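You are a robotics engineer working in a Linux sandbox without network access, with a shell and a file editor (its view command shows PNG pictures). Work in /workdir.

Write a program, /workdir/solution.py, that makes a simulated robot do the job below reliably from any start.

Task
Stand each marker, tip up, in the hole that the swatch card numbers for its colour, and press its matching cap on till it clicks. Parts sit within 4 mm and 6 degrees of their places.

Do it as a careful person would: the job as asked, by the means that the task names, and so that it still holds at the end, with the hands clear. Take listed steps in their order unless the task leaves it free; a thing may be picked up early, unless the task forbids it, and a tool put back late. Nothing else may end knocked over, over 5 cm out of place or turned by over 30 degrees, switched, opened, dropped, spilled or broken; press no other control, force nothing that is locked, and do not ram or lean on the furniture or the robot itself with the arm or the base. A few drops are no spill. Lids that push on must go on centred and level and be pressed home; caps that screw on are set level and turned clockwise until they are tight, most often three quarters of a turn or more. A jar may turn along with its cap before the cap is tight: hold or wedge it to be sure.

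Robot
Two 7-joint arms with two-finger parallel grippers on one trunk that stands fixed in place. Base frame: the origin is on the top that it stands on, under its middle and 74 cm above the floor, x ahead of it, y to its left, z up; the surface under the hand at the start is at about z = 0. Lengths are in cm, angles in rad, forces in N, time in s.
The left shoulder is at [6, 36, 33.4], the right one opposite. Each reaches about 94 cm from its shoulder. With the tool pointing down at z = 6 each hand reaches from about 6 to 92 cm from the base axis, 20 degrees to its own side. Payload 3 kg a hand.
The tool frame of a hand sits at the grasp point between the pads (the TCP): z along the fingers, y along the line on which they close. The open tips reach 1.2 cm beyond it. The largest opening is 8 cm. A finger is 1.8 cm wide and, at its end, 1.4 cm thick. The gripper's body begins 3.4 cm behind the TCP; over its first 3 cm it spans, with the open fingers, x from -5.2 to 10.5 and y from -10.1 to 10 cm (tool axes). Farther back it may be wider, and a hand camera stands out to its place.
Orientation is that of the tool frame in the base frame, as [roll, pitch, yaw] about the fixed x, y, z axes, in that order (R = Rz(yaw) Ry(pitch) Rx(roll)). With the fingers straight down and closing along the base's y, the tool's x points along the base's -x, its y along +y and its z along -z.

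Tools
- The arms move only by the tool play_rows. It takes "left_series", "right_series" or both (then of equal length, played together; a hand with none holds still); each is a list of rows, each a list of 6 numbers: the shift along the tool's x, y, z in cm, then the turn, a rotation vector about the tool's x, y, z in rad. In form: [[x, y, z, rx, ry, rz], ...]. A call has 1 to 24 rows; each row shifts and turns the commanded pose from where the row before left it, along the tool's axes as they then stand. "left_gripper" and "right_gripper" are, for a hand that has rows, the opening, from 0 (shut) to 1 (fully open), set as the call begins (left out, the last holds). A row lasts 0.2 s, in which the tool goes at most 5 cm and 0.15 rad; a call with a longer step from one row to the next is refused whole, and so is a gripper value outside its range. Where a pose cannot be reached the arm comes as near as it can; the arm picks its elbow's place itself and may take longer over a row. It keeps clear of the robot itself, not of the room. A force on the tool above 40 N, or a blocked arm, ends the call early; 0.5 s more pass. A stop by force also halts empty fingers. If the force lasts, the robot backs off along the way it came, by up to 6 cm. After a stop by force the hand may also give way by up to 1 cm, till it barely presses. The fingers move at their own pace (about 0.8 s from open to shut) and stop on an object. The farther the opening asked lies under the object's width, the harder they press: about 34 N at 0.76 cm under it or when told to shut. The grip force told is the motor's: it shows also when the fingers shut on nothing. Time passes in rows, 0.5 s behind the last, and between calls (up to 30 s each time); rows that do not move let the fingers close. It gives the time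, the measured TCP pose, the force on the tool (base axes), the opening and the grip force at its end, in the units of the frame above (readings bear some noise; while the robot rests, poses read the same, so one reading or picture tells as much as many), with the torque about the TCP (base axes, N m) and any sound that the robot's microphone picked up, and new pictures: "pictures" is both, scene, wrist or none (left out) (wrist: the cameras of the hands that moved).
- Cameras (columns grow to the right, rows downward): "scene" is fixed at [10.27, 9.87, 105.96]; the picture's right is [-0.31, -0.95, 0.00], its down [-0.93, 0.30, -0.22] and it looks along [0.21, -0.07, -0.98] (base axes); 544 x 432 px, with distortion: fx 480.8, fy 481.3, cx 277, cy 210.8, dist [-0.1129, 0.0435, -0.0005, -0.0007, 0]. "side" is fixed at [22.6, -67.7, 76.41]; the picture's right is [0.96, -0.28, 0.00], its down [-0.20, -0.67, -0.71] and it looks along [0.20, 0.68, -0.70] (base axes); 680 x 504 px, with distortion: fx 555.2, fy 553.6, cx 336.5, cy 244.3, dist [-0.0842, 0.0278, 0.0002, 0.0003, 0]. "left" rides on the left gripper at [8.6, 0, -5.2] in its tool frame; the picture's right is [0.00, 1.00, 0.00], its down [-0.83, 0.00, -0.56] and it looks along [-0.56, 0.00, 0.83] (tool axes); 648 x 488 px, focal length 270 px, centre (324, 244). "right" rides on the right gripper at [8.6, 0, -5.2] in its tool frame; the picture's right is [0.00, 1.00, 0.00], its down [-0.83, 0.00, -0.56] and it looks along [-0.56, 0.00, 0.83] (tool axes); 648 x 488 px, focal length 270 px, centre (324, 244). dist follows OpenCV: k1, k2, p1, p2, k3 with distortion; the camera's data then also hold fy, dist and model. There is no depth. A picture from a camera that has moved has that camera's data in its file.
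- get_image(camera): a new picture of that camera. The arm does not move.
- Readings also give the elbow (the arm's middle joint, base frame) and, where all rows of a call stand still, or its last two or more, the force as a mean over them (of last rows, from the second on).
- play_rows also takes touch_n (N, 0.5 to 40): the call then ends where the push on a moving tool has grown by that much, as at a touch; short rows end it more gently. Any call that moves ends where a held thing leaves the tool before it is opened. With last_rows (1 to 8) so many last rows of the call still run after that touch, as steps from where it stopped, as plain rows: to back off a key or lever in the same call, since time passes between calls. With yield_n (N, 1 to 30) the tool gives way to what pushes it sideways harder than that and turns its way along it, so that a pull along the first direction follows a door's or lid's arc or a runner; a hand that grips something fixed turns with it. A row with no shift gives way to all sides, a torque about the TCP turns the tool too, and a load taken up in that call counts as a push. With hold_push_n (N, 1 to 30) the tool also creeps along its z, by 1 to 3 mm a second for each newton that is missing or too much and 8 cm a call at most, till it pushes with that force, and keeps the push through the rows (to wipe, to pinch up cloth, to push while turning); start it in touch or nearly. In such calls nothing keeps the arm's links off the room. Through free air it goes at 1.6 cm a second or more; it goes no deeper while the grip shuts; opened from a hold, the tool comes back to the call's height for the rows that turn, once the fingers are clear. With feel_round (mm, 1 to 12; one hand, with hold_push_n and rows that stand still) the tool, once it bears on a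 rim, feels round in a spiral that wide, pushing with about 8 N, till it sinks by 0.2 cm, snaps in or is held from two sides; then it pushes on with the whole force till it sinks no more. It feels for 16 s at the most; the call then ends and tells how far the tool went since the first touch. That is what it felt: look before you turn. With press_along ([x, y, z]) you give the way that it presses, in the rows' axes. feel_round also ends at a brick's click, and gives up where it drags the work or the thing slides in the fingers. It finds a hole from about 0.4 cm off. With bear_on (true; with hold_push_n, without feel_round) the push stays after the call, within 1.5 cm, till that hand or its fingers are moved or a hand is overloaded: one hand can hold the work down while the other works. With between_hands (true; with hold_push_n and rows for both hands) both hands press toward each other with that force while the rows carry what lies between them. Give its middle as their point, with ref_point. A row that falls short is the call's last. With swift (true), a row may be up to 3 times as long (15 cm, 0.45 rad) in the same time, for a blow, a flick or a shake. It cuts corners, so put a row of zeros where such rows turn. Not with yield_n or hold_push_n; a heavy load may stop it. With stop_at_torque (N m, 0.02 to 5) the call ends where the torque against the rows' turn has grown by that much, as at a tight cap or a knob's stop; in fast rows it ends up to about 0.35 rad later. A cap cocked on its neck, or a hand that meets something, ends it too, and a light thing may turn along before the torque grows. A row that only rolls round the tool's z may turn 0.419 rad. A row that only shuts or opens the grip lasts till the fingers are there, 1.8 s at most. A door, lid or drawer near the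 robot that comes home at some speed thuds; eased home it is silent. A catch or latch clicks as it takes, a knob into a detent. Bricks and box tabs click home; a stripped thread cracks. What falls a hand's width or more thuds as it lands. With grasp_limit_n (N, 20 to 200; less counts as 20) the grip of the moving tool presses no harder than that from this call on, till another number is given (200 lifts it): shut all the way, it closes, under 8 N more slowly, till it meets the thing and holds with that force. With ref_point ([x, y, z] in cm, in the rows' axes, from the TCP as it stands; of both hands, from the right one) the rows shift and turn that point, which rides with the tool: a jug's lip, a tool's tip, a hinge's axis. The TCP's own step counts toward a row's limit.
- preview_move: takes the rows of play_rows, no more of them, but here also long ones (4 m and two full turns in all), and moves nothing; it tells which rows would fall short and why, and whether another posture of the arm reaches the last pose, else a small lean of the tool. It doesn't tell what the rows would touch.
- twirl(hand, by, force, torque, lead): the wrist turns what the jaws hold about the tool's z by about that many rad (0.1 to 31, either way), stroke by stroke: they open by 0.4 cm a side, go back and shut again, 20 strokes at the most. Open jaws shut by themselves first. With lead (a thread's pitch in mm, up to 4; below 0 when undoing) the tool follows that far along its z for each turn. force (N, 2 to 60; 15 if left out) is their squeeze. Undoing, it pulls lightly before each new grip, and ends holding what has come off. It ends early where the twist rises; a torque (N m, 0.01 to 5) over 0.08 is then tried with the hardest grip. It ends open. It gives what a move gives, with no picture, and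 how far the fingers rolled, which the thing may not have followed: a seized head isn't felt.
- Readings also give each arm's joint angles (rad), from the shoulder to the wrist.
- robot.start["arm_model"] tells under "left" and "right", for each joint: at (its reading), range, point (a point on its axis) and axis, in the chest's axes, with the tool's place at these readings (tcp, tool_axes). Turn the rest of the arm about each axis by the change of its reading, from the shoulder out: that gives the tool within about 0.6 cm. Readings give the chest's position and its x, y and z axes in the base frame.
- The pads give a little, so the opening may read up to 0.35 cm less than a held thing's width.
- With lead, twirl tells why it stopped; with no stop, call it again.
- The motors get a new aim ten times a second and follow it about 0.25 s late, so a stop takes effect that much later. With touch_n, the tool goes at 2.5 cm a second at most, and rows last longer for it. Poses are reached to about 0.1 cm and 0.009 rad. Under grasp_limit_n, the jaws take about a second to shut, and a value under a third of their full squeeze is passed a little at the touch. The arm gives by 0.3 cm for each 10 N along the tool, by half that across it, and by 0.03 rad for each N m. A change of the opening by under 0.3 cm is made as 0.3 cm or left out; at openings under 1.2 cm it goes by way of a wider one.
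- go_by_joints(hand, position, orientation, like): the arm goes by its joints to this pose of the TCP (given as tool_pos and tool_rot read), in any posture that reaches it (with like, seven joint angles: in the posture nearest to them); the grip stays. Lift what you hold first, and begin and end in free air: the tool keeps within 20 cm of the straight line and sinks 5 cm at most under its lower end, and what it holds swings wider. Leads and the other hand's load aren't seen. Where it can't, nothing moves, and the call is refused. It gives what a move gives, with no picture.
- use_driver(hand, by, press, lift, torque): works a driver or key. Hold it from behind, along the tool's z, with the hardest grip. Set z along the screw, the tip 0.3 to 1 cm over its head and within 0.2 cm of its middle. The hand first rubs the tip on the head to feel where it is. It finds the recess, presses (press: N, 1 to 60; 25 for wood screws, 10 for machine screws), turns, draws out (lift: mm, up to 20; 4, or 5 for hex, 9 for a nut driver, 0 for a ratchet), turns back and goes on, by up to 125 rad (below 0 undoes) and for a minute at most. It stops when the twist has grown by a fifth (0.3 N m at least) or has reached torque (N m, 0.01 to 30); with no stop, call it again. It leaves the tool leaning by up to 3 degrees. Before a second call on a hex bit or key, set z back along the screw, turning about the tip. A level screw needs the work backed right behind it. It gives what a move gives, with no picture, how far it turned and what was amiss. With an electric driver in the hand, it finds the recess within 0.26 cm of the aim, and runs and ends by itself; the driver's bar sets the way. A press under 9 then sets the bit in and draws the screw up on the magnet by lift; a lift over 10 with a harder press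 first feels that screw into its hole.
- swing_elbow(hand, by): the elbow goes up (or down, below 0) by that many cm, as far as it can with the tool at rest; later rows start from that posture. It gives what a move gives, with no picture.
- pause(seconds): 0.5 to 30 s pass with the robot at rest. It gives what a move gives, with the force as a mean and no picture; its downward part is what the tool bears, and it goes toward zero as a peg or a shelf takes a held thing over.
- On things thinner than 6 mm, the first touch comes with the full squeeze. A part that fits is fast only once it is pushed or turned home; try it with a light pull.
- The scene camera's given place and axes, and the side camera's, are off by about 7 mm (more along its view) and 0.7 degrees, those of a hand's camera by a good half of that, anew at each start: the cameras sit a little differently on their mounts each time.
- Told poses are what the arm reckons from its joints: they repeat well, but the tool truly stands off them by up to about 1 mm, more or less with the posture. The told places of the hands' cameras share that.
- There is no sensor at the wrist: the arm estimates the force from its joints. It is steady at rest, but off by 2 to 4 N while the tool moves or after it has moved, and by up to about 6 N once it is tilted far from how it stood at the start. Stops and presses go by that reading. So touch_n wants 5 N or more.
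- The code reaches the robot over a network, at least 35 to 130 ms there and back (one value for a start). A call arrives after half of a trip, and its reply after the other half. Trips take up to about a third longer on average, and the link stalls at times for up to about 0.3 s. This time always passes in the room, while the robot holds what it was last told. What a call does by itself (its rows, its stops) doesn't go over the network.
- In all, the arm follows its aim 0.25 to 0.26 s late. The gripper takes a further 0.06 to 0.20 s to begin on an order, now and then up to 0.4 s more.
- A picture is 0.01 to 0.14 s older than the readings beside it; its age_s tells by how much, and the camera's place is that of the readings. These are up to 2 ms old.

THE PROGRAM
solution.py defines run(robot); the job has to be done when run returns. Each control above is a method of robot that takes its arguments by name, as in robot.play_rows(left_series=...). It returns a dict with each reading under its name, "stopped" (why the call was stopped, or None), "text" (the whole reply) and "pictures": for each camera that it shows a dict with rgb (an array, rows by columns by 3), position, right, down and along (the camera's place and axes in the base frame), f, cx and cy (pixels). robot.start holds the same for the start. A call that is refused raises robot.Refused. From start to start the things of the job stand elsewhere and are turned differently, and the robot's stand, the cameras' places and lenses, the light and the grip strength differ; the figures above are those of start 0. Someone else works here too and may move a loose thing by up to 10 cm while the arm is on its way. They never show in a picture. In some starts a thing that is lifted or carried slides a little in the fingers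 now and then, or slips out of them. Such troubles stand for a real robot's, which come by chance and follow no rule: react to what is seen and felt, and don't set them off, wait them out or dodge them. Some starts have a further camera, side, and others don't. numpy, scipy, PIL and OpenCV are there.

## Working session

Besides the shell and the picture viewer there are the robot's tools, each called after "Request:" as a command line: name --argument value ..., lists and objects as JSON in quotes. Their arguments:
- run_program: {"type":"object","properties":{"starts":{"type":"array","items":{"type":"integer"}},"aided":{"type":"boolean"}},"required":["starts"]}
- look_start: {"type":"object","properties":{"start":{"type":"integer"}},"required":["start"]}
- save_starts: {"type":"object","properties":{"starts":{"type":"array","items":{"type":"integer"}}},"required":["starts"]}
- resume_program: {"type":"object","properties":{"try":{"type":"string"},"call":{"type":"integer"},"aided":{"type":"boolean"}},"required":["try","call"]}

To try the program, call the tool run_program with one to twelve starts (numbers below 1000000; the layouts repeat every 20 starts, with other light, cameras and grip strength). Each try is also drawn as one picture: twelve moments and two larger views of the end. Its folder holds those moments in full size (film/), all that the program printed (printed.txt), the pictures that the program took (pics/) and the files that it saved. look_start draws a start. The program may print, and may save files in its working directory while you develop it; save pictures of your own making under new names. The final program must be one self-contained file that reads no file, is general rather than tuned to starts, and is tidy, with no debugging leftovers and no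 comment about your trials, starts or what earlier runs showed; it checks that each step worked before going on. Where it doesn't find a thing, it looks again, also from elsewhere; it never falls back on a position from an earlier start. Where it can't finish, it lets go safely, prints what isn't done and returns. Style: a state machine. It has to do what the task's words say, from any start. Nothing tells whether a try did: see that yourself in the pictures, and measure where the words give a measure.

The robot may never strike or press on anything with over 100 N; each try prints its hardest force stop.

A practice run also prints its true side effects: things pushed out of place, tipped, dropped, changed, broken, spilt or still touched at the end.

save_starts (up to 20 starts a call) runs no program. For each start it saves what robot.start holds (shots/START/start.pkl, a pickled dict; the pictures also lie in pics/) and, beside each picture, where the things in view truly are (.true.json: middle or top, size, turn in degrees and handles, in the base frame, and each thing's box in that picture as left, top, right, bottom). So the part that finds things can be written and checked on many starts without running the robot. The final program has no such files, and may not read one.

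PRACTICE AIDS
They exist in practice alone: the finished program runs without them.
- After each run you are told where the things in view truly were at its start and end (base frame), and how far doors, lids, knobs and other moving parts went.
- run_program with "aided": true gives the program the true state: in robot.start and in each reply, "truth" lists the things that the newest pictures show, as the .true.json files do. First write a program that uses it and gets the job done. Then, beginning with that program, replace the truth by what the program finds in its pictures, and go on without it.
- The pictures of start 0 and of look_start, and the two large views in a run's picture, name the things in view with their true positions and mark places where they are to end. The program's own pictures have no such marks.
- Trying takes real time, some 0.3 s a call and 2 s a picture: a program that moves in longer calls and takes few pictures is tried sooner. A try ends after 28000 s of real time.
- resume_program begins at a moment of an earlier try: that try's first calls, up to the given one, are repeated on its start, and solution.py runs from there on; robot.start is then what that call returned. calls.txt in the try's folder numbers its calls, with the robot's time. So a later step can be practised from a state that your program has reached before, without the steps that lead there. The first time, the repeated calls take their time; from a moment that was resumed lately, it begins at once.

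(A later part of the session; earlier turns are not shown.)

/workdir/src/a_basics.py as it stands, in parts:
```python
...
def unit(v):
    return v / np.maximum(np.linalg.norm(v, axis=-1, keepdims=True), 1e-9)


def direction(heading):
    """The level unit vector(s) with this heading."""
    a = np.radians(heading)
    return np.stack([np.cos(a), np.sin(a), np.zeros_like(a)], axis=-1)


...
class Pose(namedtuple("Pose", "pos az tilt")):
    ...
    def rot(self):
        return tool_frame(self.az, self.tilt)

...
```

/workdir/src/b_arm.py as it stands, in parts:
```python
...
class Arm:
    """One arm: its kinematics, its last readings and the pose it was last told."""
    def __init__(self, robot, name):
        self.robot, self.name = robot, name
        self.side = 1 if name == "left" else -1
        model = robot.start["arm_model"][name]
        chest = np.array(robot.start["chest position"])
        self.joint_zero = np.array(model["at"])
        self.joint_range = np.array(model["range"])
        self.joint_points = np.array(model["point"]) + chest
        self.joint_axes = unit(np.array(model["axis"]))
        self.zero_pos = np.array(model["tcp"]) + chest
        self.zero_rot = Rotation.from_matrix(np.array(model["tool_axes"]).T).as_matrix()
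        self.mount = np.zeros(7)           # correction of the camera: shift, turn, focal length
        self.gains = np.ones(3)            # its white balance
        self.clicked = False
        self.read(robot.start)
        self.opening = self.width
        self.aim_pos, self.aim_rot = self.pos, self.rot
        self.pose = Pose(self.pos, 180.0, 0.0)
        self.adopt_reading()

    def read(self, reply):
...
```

View /workdir/dev/m1.png

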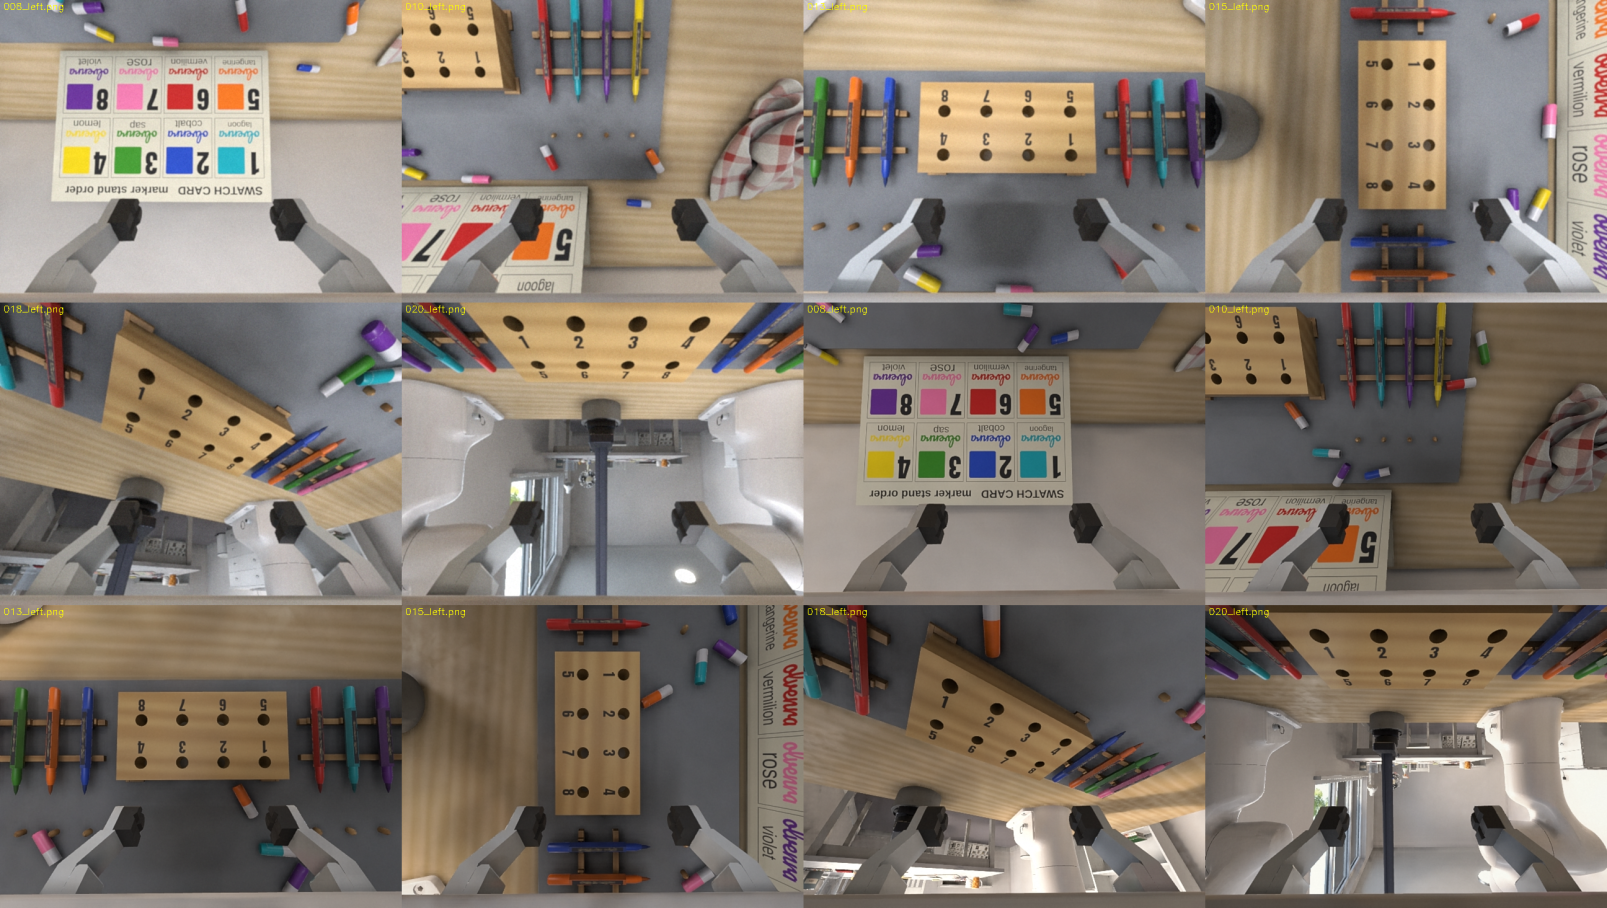

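```bash
cd /workdir && cat > src/c_view.py <<'E'

# ---------------------------------------------------------------- pictures

def box_corners(low, high):
    return np.array(list(product(*zip(low, high))), float)


def finger_boxes(opening, inner=None):
    """One finger as boxes (low and high corner) in the tool frame, from tip to root."""
    half = opening / 2
    inner = half if inner is None else inner
    return [((-0.9, inner, -0.8), (0.9, half + 1.45, 1.2)),
            ((-0.95, inner, -1.6), (0.95, half + 2.1, -0.8)),
            ((-1.05, inner, -3.4), (1.05, half + 2.7, -1.6))]


def sample(image, uv):
    """The image, interpolated at these pixel places."""
    flat = np.asarray(uv, np.float32).reshape(-1, 2)
    rows = np.resize(flat, (-(-len(flat) // 1024), 1024, 2))
    values = cv2.remap(image, rows, None, cv2.INTER_LINEAR, borderMode=cv2.BORDER_REPLICATE)
    return values.reshape(-1, *image.shape[2:])[:len(flat)].reshape(*uv.shape[:-1], *image.shape[2:])


def plane_grid(centre, half_u, half_v, cell, u=(1, 0, 0), v=(0, 1, 0)):
    """Points of a rectangle round centre; rows run along u, columns along v."""
    a = np.arange(-round(half_u / cell), round(half_u / cell) + 1) * cell
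    b = np.arange(-round(half_v / cell), round(half_v / cell) + 1) * cell
    return centre + a[:, None, None] * np.asarray(u) + b[None, :, None] * np.asarray(v)


def blobs(mask, least):
    """The pixel indices of each connected patch of the mask that has so many pixels."""
    count, labels, stats, _ = cv2.connectedComponentsWithStats(mask.astype(np.uint8))
    return [np.nonzero(labels == i) for i in range(1, count) if stats[i, cv2.CC_STAT_AREA] >= least]


def disc(radius):
    size = 2 * int(round(radius)) + 1
    return cv2.getStructuringElement(cv2.MORPH_ELLIPSE, (size, size))


class View:
    """A picture from a hand camera, with the place that it was taken from."""

    def __init__(self, arm):
        picture = arm.picture()
        self.arm = arm
        self.raw = cv2.GaussianBlur(np.asarray(picture["rgb"], np.float32), (0, 0), 0.6)
        self.told_eye = np.array(picture["position"], float)
        axes = np.column_stack([picture["right"], picture["down"], picture["along"]])
        self.told_rot = Rotation.from_matrix(axes).as_matrix()
        self.told_focal = picture["f"]
        self.middle = np.array([picture["cx"], picture["cy"]]) - 0.5
        self.tool_pos, self.tool_rot, self.opening = arm.pos, arm.rot, arm.width
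        self.calibrate()

    def place(self, mount):
        self.eye = self.told_eye + self.told_rot @ mount[:3]
        self.rot = self.told_rot @ Rotation.from_rotvec(mount[3:6]).as_matrix()
        self.focal = self.told_focal * (1 + mount[6])

    def calibrate(self):
        """Apply what is known of the camera by now."""
        self.place(self.arm.mount)
        self.rgb = self.raw * self.arm.gains.astype(np.float32)
        self.colour_map = None
        fingers = np.zeros(self.raw.shape[:2], np.uint8)
        for (low, high), side in product(finger_boxes(self.opening), (1, -1)):
            corners = self.tool_pos + (box_corners(low, high) * [1, side, 1]) @ self.tool_rot.T
            cv2.fillConvexPoly(fingers, cv2.convexHull(self.project(corners).astype(np.int32)), 1)
        fingers[-22:] = 1
        self.unblocked = 1 - cv2.dilate(fingers, disc(3)).astype(np.float32)
        self.unblocked[:2] = self.unblocked[:, :2] = self.unblocked[:, -2:] = 0

    def project(self, points):
        local = (points - self.eye) @ self.rot
        return self.middle + self.focal * local[..., :2] / np.maximum(local[..., 2:], 0.05)

    def rays(self, uv):
        flat = (uv - self.middle) / self.focal
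        return unit(np.concatenate([flat, np.ones_like(flat[..., :1])], axis=-1) @ self.rot.T)

    def at_height(self, uv, z):
        rays = self.rays(uv)
        return self.eye + rays * (z - self.eye[2]) / np.minimum(rays[..., 2:], -1e-3)

    def shows(self, points):
        """Which of these points are in the picture and not behind the fingers."""
        return sample(self.unblocked, self.project(points)) > 0.99

    def colours(self, points):
        return sample(self.rgb, self.project(points))

    def steepness(self, points):
        """The sine of the angle at which the camera looks down on these points."""
        return -unit(points - self.eye)[..., 2]


def hue_and_saturation(rgb):
    """Hue in degrees, and saturation from 0 to 1."""
    red, green, blue = np.moveaxis(rgb, -1, 0)
    hue = np.degrees(np.arctan2(np.sqrt(3) * (green - blue), 2 * red - green - blue)) % 360
    top = rgb.max(axis=-1)
    return hue, (top - rgb.min(axis=-1)) / (top + 4)


def hue_gap(a, b):
    return (a - b + 180) % 360 - 180


# ---------------------------------------------------------------- the block's holes

HOLE_COUNT = 8
HOLE_RADIUS = 0.72
HOLE_DEPTH = 3.65
BLOCK_HEIGHT = 4.25
MAT_THICKNESS = 1.1


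def hole_response(view, grid, cell):
    """How much each point of a level grid looks like the middle of a dark hole in a light top."""
    red = view.colours(grid)[..., 0]
    radius = HOLE_RADIUS / cell
    core = cv2.dilate(red, disc(0.62 * radius))
    ring = disc(1.6 * radius).astype(np.float32)
    ring -= cv2.copyMakeBorder(disc(1.2 * radius), *[(len(ring) - len(disc(1.2 * radius))) // 2] * 4, cv2.BORDER_CONSTANT)
    rim = cv2.filter2D(red, -1, ring / ring.sum())
    return np.clip(1 - core / (rim + 1), 0, 1) * view.shows(grid)


def find_holes(view):
    """The holes' rough places, in an order of rows, from a view of the whole work place; or None."""
    cell, top = 0.1, BLOCK_HEIGHT + MAT_THICKNESS
    grid = plane_grid(np.array([view.eye[0] - 8, view.eye[1], top]), 26, 36, cell)
    response = cv2.GaussianBlur(hole_response(view, grid, cell), (0, 0), 1.5)
    hue, saturation = hue_and_saturation(view.colours(grid))
    wood = ((np.abs(hue_gap(hue, 35)) < 20) & (saturation > 0.22)).astype(np.float32)
    response *= cv2.blur(wood, (33, 33)) > 0.7
    peaks = (response == cv2.dilate(response, disc(2.5 / cell))) & (response > 0.15)
    points, strength = grid[peaks], response[peaks]
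    points = points[np.argsort(-strength)[:HOLE_COUNT + 3]]
    for middle in points:
        group = points[np.linalg.norm(points - middle, axis=1) < 12][:HOLE_COUNT]
        if len(group) < HOLE_COUNT:
            continue
        spread = group - group.mean(axis=0)
        along, across = np.linalg.svd(spread)[2][:2]
        rows = np.argsort(spread @ across).reshape(2, -1)
        if np.ptp((spread @ across)[rows], axis=1).max() < 0.8:
            return np.concatenate([group[row[np.argsort(spread[row] @ along)]] for row in rows])
    return None


def spot_holes(view, holes, reach=1.0):
    """Where the picture shows holes that are expected within reach of these places: {index: pixel}."""
    cell = 0.08
    seen = [i for i, hole in enumerate(holes)
            if view.steepness(hole) > 0.35 and view.shows(plane_grid(hole, 1, 1, 1)).all()]
    if not seen:
        return {}
    edge = int(1.3 / cell)
    grids = [plane_grid(holes[i], reach + 1.3, reach + 1.3, cell) for i in seen]
    total = sum(hole_response(view, grid, cell) for grid in grids)[edge:-edge, edge:-edge]
    best = np.unravel_index(cv2.GaussianBlur(total, (0, 0), 1.5).argmax(), total.shape)
    spokes, radii = direction(np.arange(0, 360, 10.0)), np.arange(0.3, 1.15, 0.025)
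    found = {}
    for i, grid in zip(seen, grids):
        centre = grid[best[0] + edge, best[1] + edge]
        for _ in range(3):
            red = view.colours(centre + spokes[:, None] * radii[:, None])[..., 0]
            rise = cv2.GaussianBlur(np.gradient(red, axis=1), (0, 0), sigmaX=2.0, sigmaY=0.1)
            rim, weights = radii[rise.argmax(axis=1)], np.ones(len(spokes))
            terms = np.column_stack([spokes[:, :2], weights])
            for _ in range(5):
                fit = np.linalg.lstsq(terms * weights[:, None], rim * weights, rcond=None)[0]
                misfit = np.abs(terms @ fit - rim)
                weights = 1 / (1 + (misfit / 0.05) ** 2)
            centre = centre + [fit[0], fit[1], 0]
        dark = np.median(red[:, :6]) < 0.75 * np.median(red[:, -6:])
        if dark and abs(fit[2] - HOLE_RADIUS) < 0.14 and np.quantile(misfit, 0.75) < 0.06:
            found[i] = view.project(centre)
    return found


def calibrate_cameras(views, holes):
    """Fit the cameras' mounts and the holes' places to all views. The holes, or None if they disagree."""
    arms = list(dict.fromkeys(view.arm for view in views))
    likely = np.tile([0.5, 0.5, 0.5, 0.01, 0.01, 0.01, 0.003], len(arms))

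    def unpack(x):
        for arm, mount in zip(arms, x[:len(likely)].reshape(-1, 7)):
            arm.mount = mount
        for view in views:
            view.place(view.arm.mount)
        return np.column_stack([x[len(likely):-1].reshape(-1, 2), np.full(len(holes), x[-1])])

    def errors(x):
        points = unpack(x)
        misses = [view.project(points[list(spots)]) - list(spots.values())
                  for view, spots in zip(views, sightings) if spots]
        return np.concatenate([np.concatenate(misses).ravel(), 0.5 * x[:len(likely)] / likely])

    for reach in (1.2, 0.4):
        sightings = [spot_holes(view, holes, reach) for view in views]
        if any(sum(len(s) >= 4 for v, s in zip(views, sightings) if v.arm is arm) < 3 for arm in arms):
            return None
        start = np.concatenate([*(arm.mount for arm in arms), holes[:, :2].ravel(), holes[:1, 2]])
        fit = least_squares(errors, start, loss="soft_l1", x_scale="jac")
        holes = unpack(fit.x)
    return holes if np.median(np.abs(fit.fun)) < 0.8 else None

E
cat > dev/lib.py <<'E'
import glob,pickle,sys,os,time
import numpy as np, cv2
np.set_printoptions(precision=2,suppress=True,linewidth=200)
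for _f in sorted(glob.glob('/workdir/src/[a-z]_*.py')): exec(compile(open(_f).read(),_f,'exec'))
sys.path.insert(0,'/workdir/dev'); from mont import mont
NAMES='teal blue green yellow orange red pink violet'.split()
class Rec:
    """views of a recorded run"""
    def __init__(s,d):
        s.d=d; s.log=pickle.load(open(d+'/log.pkl','rb')); s.start=s.log[0][2]
        s.arms={n:Arm(s,n) for n in('left','right')}
    def get_image(s,camera):
        p=dict(s.log[s.i][2]['pictures'][camera]); p['rgb']=cv2.imread(f'{s.d}/pics/{s.i:03d}_{camera}.png')[...,::-1].copy()
        return {'pictures':{camera:p}}
    def view(s,i):
        a=s.arms[s.log[i][1]['camera']]; j=i
        while a.name+'_tool_pos' not in s.log[j][2]: j-=1
        a.read(s.log[j][2]); s.i=i; v=View(a); v.i=i; v.truth=s.log[i][2].get('truth'); return v
    def ids(s): return [i for i,l in enumerate(s.log) if l[0]=='get_image']
    def views(s): return [s.view(i) for i in s.ids()]
def bgr(a): return np.clip(a[...,::-1],0,255).astype(np.uint8).copy()
S8=[1,3,5,7,8,10,12,13,14,16,17,19]
E
cat > dev/v1.py <<'E'
exec(open('/workdir/dev/lib.py').read())
out={}
for s in S8:
    r=Rec(f'runs/008_start{s}'); V=r.views(); t=time.time()
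    H=find_holes(V[0])
    if H is None: print(s,'no holes'); continue
    H2=calibrate_cameras(V,H)
    sp=[spot_holes(v,H2,0.4) for v in V]
    res=[np.sqrt(np.mean([(v.project(H2[i])-uv)**2 for i,uv in p.items()])) if p else 0 for v,p in zip(V,sp)]
    T=[t['centre'] for t in r.start['truth'] if t['name']=='broad marker']
    print(s,round(time.time()-t,1),H2.mean(0)-np.mean(T,0),[len(p) for p in sp],np.array(res))
    for a in r.arms.values(): print('     ',a.mount[:3],np.degrees(a.mount[3:6]),round(a.mount[6],4))
    out[s]=(H2,{n:a.mount for n,a in r.arms.items()})
pickle.dump(out,open('dev/cal8.pkl','wb'))
E
python3 dev/v1.py
```

```text
[ WARN:0@0.536] global loadsave.cpp:275 findDecoder imread_('runs/008_start1/pics/004_left.png'): can't open/read file: check file path/integrity
Traceback (most recent call last):
  File "/workdir/dev/v1.py", line 4, in <module>
    r=Rec(f'runs/008_start{s}'); V=r.views(); t=time.time()
                                   ~~~~~~~^^
  File "<string>", line 20, in views
  File "<string>", line 18, in view
  File "/workdir/src/c_view.py", line 47, in __init__
    picture = arm.picture()
  File "/workdir/src/b_arm.py", line 136, in picture
    return self.robot.get_image(camera=self.name)["pictures"][self.name]
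           ~~~~~~~~~~~~~~~~~~~~^^^^^^^^^^^^^^^^^^
  File "<string>", line 13, in get_image
TypeError: 'NoneType' object is not subscriptable
```

```bash
cd /workdir && python3 - <<'E'
s=open('dev/lib.py').read()
s=s.replace("cv2.imread(f'{s.d}/pics/{s.i:03d}_{camera}.png')","cv2.imread(s.file(s.i))")
s=s.replace("    def get_image(s,camera):","    def file(s,i):\n        fs=sorted((f for f in glob.glob(s.d+'/pics/*.png') if not os.path.basename(f).startswith('000_')),key=lambda f:int(os.path.basename(f).split('_')[0]))\n        return fs[s.ids().index(i)]\n    def get_image(s,camera):")
open('dev/lib.py','w').write(s)
E
head -8 runs/008_start1/calls.txt; python3 dev/v1.py
```

```text
1 4.6 s play_rows
2 9.0 s play_rows
3 13.0 s play_rows
4 13.1 s get_image
5 16.3 s play_rows
6 16.4 s get_image
7 19.8 s play_rows
8 19.8 s get_image
1 1.3 [0.6  0.01 2.8 ] [8, 0, 4, 8, 8, 8, 8, 0, 5, 8, 8, 8, 8] [0.06 0.   0.08 0.12 0.25 0.27 0.36 0.   0.07 0.49 0.22 0.23 0.25]
      [-0.37  0.19 -0.05] [-0.27  0.15  0.02] 0.0015
      [ 0.34  0.25 -0.17] [ 0.09  0.13 -0.28] -0.0033
3 1.1 [ 0.6  -0.02  2.81] [8, 0, 4, 8, 8, 8, 8, 0, 5, 8, 8, 8, 8] [0.13 0.   0.27 0.68 0.33 0.55 0.34 0.   0.08 0.28 0.22 0.3  0.36]
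      [ 0.31  0.03 -0.07] [-0.14 -0.16  0.14] 0.0027
      [ 0.17  0.22 -0.85] [-0.08  0.33  0.01] -0.0031
5 1.2 [ 0.6  -0.05  2.77] [8, 0, 4, 8, 8, 8, 8, 0, 4, 8, 8, 8, 8] [0.13 0.   0.18 0.99 0.13 0.52 0.47 0.   0.19 0.45 0.31 0.35 0.43]
      [-0.22 -0.47 -0.11] [0.05 0.4  0.25] 0.0032
      [ 0.03  0.24 -0.39] [ 0.48 -0.04  0.12] -0.0022
7 1.2 [0.62 0.03 2.75] [8, 0, 4, 8, 8, 8, 8, 0, 4, 8, 8, 8, 8] [0.14 0.   0.18 0.25 0.57 0.2  0.26 0.   0.24 0.68 0.36 0.21 0.33]
      [-0.02 -0.1  -0.29] [ 0.03  0.35 -0.38] 0.0019
      [-0.44 -0.06  0.87] [-0.06  0.47 -0.14] -0.0015
8 1.2 [0.63 0.02 2.78] [8, 0, 4, 8, 8, 8, 8, 0, 4, 8, 8, 8, 8] [0.14 0.   0.34 0.46 0.14 0.36 0.34 0.   0.27 0.5  0.38 0.22 0.15]
      [-0.21 -0.59  1.13] [ 0.32  0.32 -0.08] -0.0006
      [-0.19  0.03  0.35] [-0.05 -0.04 -0.01] -0.0013
10 1.1 [ 0.49 -0.03  2.8 ] [8, 0, 4, 8, 8, 8, 8, 0, 4, 8, 8, 8, 8] [0.05 0.   0.09 0.35 0.4  0.35 0.29 0.   0.21 0.27 0.27 0.36 0.4 ]
      [-0.03  0.03 -0.23] [0.18 0.51 0.19] 0.0019
      [-0.11 -0.07  0.23] [0.04 0.22 0.44] -0.0015
12 1.0 [0.56 0.04 2.78] [8, 0, 4, 8, 8, 8, 8, 0, 4, 8, 8, 8, 8] [0.12 0.   0.09 0.14 0.35 0.16 0.36 0.   0.15 0.42 0.18 0.24 0.38]
      [ 0.58  0.11 -0.6 ] [-0.06 -0.23 -0.49] 0.0015
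      [-0.27  0.09 -0.  ] [0.23 0.2  0.58] -0.0033
13 1.0 [0.6  0.06 2.82] [8, 0, 4, 8, 8, 8, 8, 0, 4, 8, 8, 8, 8] [0.11 0.   0.23 0.43 0.51 0.25 0.23 0.   0.12 0.65 0.43 0.37 0.17]
      [-0.32 -0.07  0.25] [0.06 0.08 0.41] 0.0008
      [ 0.18 -0.24  0.31] [-0.44 -0.26  0.1 ] -0.0018
14 1.0 [ 0.57 -0.02  2.83] [8, 0, 5, 8, 8, 8, 8, 0, 4, 8, 8, 8, 8] [0.1  0.   0.12 0.25 0.41 0.31 0.3  0.   0.29 0.45 0.23 0.52 0.47]
      [-0.23 -0.07 -1.27] [-0.27  0.04 -0.  ] 0.0007
      [-0.49 -0.19  0.36] [0.23 0.69 0.26] -0.0039
16 1.1 [0.63 0.02 2.83] [8, 0, 4, 8, 8, 8, 8, 0, 4, 8, 8, 8, 8] [0.19 0.   0.23 0.9  0.38 0.41 0.42 0.   0.4  0.98 0.43 0.59 0.81]
      [ 0.04 -0.33  0.29] [ 0.05 -0.64 -0.56] 0.0018
      [ 0.17 -0.23  1.15] [-0.09  0.3   0.23] -0.0019
17 1.3 [ 0.59 -0.01  2.8 ] [8, 0, 5, 8, 8, 8, 8, 0, 4, 8, 8, 8, 8] [0.07 0.   0.26 0.52 0.33 0.24 0.51 0.   0.13 0.48 0.3  0.37 0.2 ]
      [-0.05 -0.07 -1.36] [-0.18  0.24 -0.49] 0.002
      [-0.29 -0.19  0.34] [-0.01  0.25 -0.48] -0.0014
19 0.9 [0.61 0.01 2.82] [8, 0, 5, 8, 8, 8, 8, 0, 4, 8, 8, 8, 8] [0.08 0.   0.24 0.28 0.18 0.15 0.31 0.   0.06 0.22 0.1  0.24 0.29]
      [-0.34 -0.09 -0.63] [-0.16  0.37  0.22] 0.0017
      [-0.17  0.28 -0.49] [ 0.13 -0.18 -0.08] -0.0037
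```

```bash
cd /workdir && python3 - <<'E'
s=open('src/c_view.py').read()
s=s.replace("        self.told_focal = picture[\"f\"]\n","        self.focal = picture[\"f\"]\n").replace("        self.focal = self.told_focal * (1 + mount[6])\n","")
s=s.replace("mount[3:6]","mount[3:]").replace("0.01, 0.01, 0.01, 0.003]","0.01, 0.01, 0.01]").replace("reshape(-1, 7)","reshape(-1, 6)").replace("[0.5, 0.5, 0.5,","[0.5, 0.5, 0.8,")
open('src/c_view.py','w').write(s)
s=open('src/b_arm.py').read()
s=s.replace("np.zeros(7)           # correction of the camera: shift, turn, focal length","np.zeros(6)           # correction of the camera's told place: shift and turn")
open('src/b_arm.py','w').write(s)
E
sed -i 's/,round(a.mount\[6\],4)//' dev/v1.py; python3 dev/v1.py | head -6
cat > dev/v2.py <<'E'
exec(open('/workdir/dev/lib.py').read())
cal=pickle.load(open('dev/cal8.pkl','rb'))
rows=[]
for s in S8:
    r=Rec(f'runs/008_start{s}'); H,m=cal[s]
    for n,a in r.arms.items(): a.mount=m[n]
    V=r.views(); J=H.mean(0)
    G=plane_grid(J+[9,0,-4.2],2,12,0.3)
    greys=[]
    for v in V:
        ok=v.shows(G)
        if ok.mean()>0.3: g=np.median(v.colours(G[ok]),0); greys.append((v.arm.name[0],g))
    if s in(1,19): print([(n,int(g[1]),(g/g[1]).round(2)[[0,2]].tolist()) for n,g in greys])
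    for a in r.arms.values():
        g=np.median([g/g.mean() for n,g in greys if n==a.name[0]],0); a.gains=1/g
    for v in V: v.calibrate()
    T=r.start['truth']; caps=[t for t in T if 'cap' in t['name']]; mk=[t for t in T if 'cap' not in t['name']]
    def st(P,vs):
        C=np.concatenate([v.colours(P[v.shows(P)]) if v.shows(P).any() else np.zeros((0,3)) for v in vs]); h,sa=hue_and_saturation(C); h=hue_gap(h,0)
        return '%4.0f/%.2f/%3.0f'%(np.median(h),np.median(sa),np.median(C.max(1))) if len(C) else '     -       '
    vs=[V[0],V[2],V[8]]
    o=[]
    for t in caps:
        u=direction(t['yaw']+90.); o.append(st(np.array(t['centre'])+u*np.linspace(0,1.6,6)[:,None]+[0,0,.3],vs))
    o2=[st(np.array(t['centre'])+np.linspace(-6.5,-4.5,6)[:,None]*[1,0,0]+[0,0,.3],vs) for t in mk]
    sw=[st(plane_grid(np.array([x,y,z])+(J-[32.27,-.55,5.3]),.5,1,.5).reshape(-1,3),[V[1],V[7]]) for x,z in((66.4,19.8),(60.1,8.85)) for y in(13.95,3.9,-6.1,-16.1)]
    print(s,'cap ',*o); 
    if s in (1,19,13): print('  mark',*o2); print('  card',*sw)
    white=np.concatenate([np.array(t['centre'])+direction(t['yaw']+90.)*np.linspace(-2,-1,3)[:,None]+[0,0,.3] for t in caps])
    print('     table',st(plane_grid(J+[-14,0,-5.3],2,20,1).reshape(-1,3),vs),'block',st(plane_grid(J,.5,9,.5).reshape(-1,3),vs),'side',st(plane_grid(J+[4.5,0,-2],1,8,.5,u=(0,0,1)).reshape(-1,3),[V[0]]),'peg',st(J+np.array([[11.83,y,-3.2] for y in(15.5,20,24.5,29,-15.5,-20,-24.5,-29)]),vs),'mat',st(G.reshape(-1,3),vs),'white',st(white,vs))
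E
python3 dev/v2.py
```

```text
1 0.9 [0.61 0.01 2.79] [8, 0, 4, 8, 8, 8, 8, 0, 5, 8, 8, 8, 8] [0.06 0.   0.11 0.14 0.25 0.28 0.37 0.   0.07 0.52 0.24 0.25 0.26]
      [-0.37  0.18 -0.03] [-0.3   0.16  0.02]
      [ 0.33  0.26 -0.23] [ 0.13  0.15 -0.27]
3 0.7 [ 0.6  -0.02  2.81] [8, 0, 4, 8, 8, 8, 8, 0, 5, 8, 8, 8, 8] [0.14 0.   0.26 0.71 0.35 0.55 0.36 0.   0.1  0.31 0.24 0.31 0.35]
      [ 0.31  0.01 -0.03] [-0.2  -0.16  0.13]
      [ 0.15  0.24 -0.89] [-0.03  0.36  0.02]
[('l', 151, [0.9800000190734863, 1.0499999523162842]), ('l', 142, [0.9800000190734863, 1.0499999523162842]), ('l', 92, [0.9900000095367432, 1.0299999713897705]), ('l', 147, [0.9800000190734863, 1.0499999523162842]), ('l', 106, [0.9800000190734863, 1.0399999618530273]), ('r', 143, [0.9900000095367432, 1.059999942779541]), ('r', 79, [1.0, 1.0299999713897705]), ('r', 138, [0.9900000095367432, 1.059999942779541]), ('r', 97, [0.9900000095367432, 1.0499999523162842])]
1 cap    17/0.05/220 -131/0.65/170   44/0.06/249   52/0.78/253   21/0.80/231    1/0.68/202  -18/0.46/257  -83/0.47/161
  mark -177/0.70/195 -133/0.70/198  109/0.62/154   52/0.81/255   24/0.79/258    1/0.74/227  -20/0.47/256  -84/0.56/162
  card -177/0.76/176 -133/0.72/183  109/0.65/146   52/0.85/233   23/0.83/237    1/0.76/197  -21/0.48/232  -84/0.61/143
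     table   36/0.31/234 block   35/0.44/237 side   30/0.45/118 peg   31/0.39/171 mat  -49/0.01/147 white   22/0.05/215
3 cap  -177/0.64/142 -131/0.59/131  106/0.62/ 90   52/0.73/171   20/0.78/173    6/0.03/161  -20/0.45/190  -87/0.47/123
     table   37/0.30/166 block   36/0.44/168 side   31/0.43/ 78 peg   32/0.38/119 mat  -62/0.01/101 white    1/0.02/166
5 cap  -176/0.70/146 -130/0.65/109  109/0.59/103   52/0.84/164   20/0.72/184    1/0.60/174  -20/0.46/180  -84/0.54/125
     table   38/0.30/157 block   37/0.44/170 side   31/0.45/ 79 peg   31/0.39/117 mat    1/0.01/107 white   -6/0.01/172
7 cap  -177/0.63/188 -130/0.63/141  109/0.47/164   52/0.76/186   23/0.66/239    1/0.63/223  -23/0.40/209  -85/0.42/180
     table   39/0.29/225 block   38/0.41/228 side   30/0.40/110 peg   33/0.38/174 mat   -1/0.01/142 white -104/0.02/219
8 cap  -176/0.62/155 -130/0.56/145  110/0.48/137   52/0.72/207   19/0.27/174    1/0.70/177  -21/0.45/208  -86/0.53/137
     table   39/0.29/197 block   37/0.43/200 side   31/0.45/ 94 peg   33/0.39/141 mat -155/0.02/120 white   19/0.01/190
10 cap  -177/0.68/137  -50/0.04/167  109/0.50/122   52/0.77/191   22/0.79/233    1/0.66/177  -20/0.42/233  -85/0.42/164
     table   38/0.31/193 block   37/0.44/204 side   31/0.44/ 94 peg   33/0.39/145 mat -154/0.01/124 white   29/0.02/187
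12 cap  -176/0.67/153 -131/0.58/147  110/0.46/137   52/0.84/185   20/0.74/203    2/0.58/187  -19/0.44/207  -87/0.48/132
     table   36/0.30/174 block   36/0.44/179 side   31/0.41/ 90 peg   32/0.39/145 mat -106/0.01/112 white   13/0.02/186
13 cap  -177/0.55/159 -130/0.55/146  110/0.46/110   51/0.79/215   21/0.81/182    1/0.52/207  -19/0.45/221  -84/0.39/147
  mark -177/0.80/144 -133/0.73/158  108/0.64/118   52/0.86/178   22/0.83/208    1/0.78/170  -21/0.49/207  -85/0.61/115
  card -177/0.76/147 -132/0.72/155  109/0.65/127   52/0.86/207   22/0.84/191    1/0.77/162  -21/0.49/199  -84/0.61/122
     table   38/0.32/176 block   37/0.45/191 side   31/0.45/ 85 peg   32/0.39/141 mat -130/0.01/120 white   27/0.03/197
14 cap  -177/0.69/126 -130/0.55/134   56/0.07/148   50/0.75/199   20/0.77/195    1/0.67/159  -18/0.46/186  -84/0.47/112
     table   38/0.33/170 block   36/0.45/172 side   31/0.45/ 83 peg   31/0.39/128 mat  -76/0.01/102 white   21/0.04/165
16 cap  -177/0.60/154 -131/0.59/140  109/0.46/130   51/0.78/185   19/0.04/193    2/0.65/164  -19/0.46/216  -85/0.44/135
     table   37/0.30/187 block   36/0.44/188 side   31/0.45/ 93 peg   32/0.42/151 mat   30/0.01/117 white   12/0.03/190
17 cap  -176/0.61/147 -130/0.61/140  108/0.57/110   51/0.73/185   20/0.50/174    1/0.67/153  -19/0.45/224  -84/0.50/135
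     table   38/0.31/188 block   36/0.44/191 side   31/0.41/ 90 peg   31/0.39/142 mat  -22/0.01/111 white   20/0.03/189
[('l', 75, [1.0, 1.0299999713897705]), ('l', 83, [1.0, 1.0299999713897705]), ('l', 56, [1.0299999713897705, 0.9900000095367432]), ('l', 74, [1.0, 1.0299999713897705]), ('l', 68, [1.0199999809265137, 1.0099999904632568]), ('r', 84, [0.9900000095367432, 1.0399999618530273]), ('r', 56, [1.0199999809265137, 1.0]), ('r', 80, [1.0, 1.0399999618530273]), ('r', 64, [1.0099999904632568, 1.0199999809265137])]
19 cap  -176/0.62/120 -131/0.57/117   57/0.05/132   49/0.81/138   18/0.69/149    1/0.71/122  -18/0.47/179  -84/0.47/ 95
  mark -176/0.65/114 -130/0.63/128  107/0.58/110   51/0.79/149   20/0.80/184    1/0.68/136  -17/0.49/201  -85/0.51/ 94
  card -177/0.77/120 -132/0.73/127  109/0.65/101   52/0.87/170   22/0.85/162    1/0.78/142  -19/0.50/172  -83/0.61/104
     table   37/0.34/138 block   35/0.45/148 side   32/0.43/ 67 peg   31/0.40/102 mat -140/0.01/ 83 white   21/0.03/138
```

```bash
cd /workdir && python3 - <<'E'
import cv2,numpy as np
def c(f,x0,y0,x1,y1,s): 
    im=cv2.imread(f)[y0:y1,x0:x1]; im=np.clip(im.astype(float)*1.5,0,255).astype(np.uint8); return cv2.resize(im,None,fx=s,fy=s,interpolation=cv2.INTER_CUBIC)
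a=[c('runs/006_start0/pics/008_left.png',274,0,374,244,3),c('runs/006_start0/pics/008_left.png',274,200,374,444,3),c('runs/006_start0/pics/019_left.png',274,40,374,284,3),c('runs/006_start0/pics/019_left.png',274,244,374,488,3),c('runs/007_start0/pics/075_left.png',274,0,374,244,3),c('runs/007_start0/pics/058_left.png',274,200,374,444,3)]
cv2.imwrite('dev/m1.png',np.hstack(a))
E
```

```text
(no output)
```

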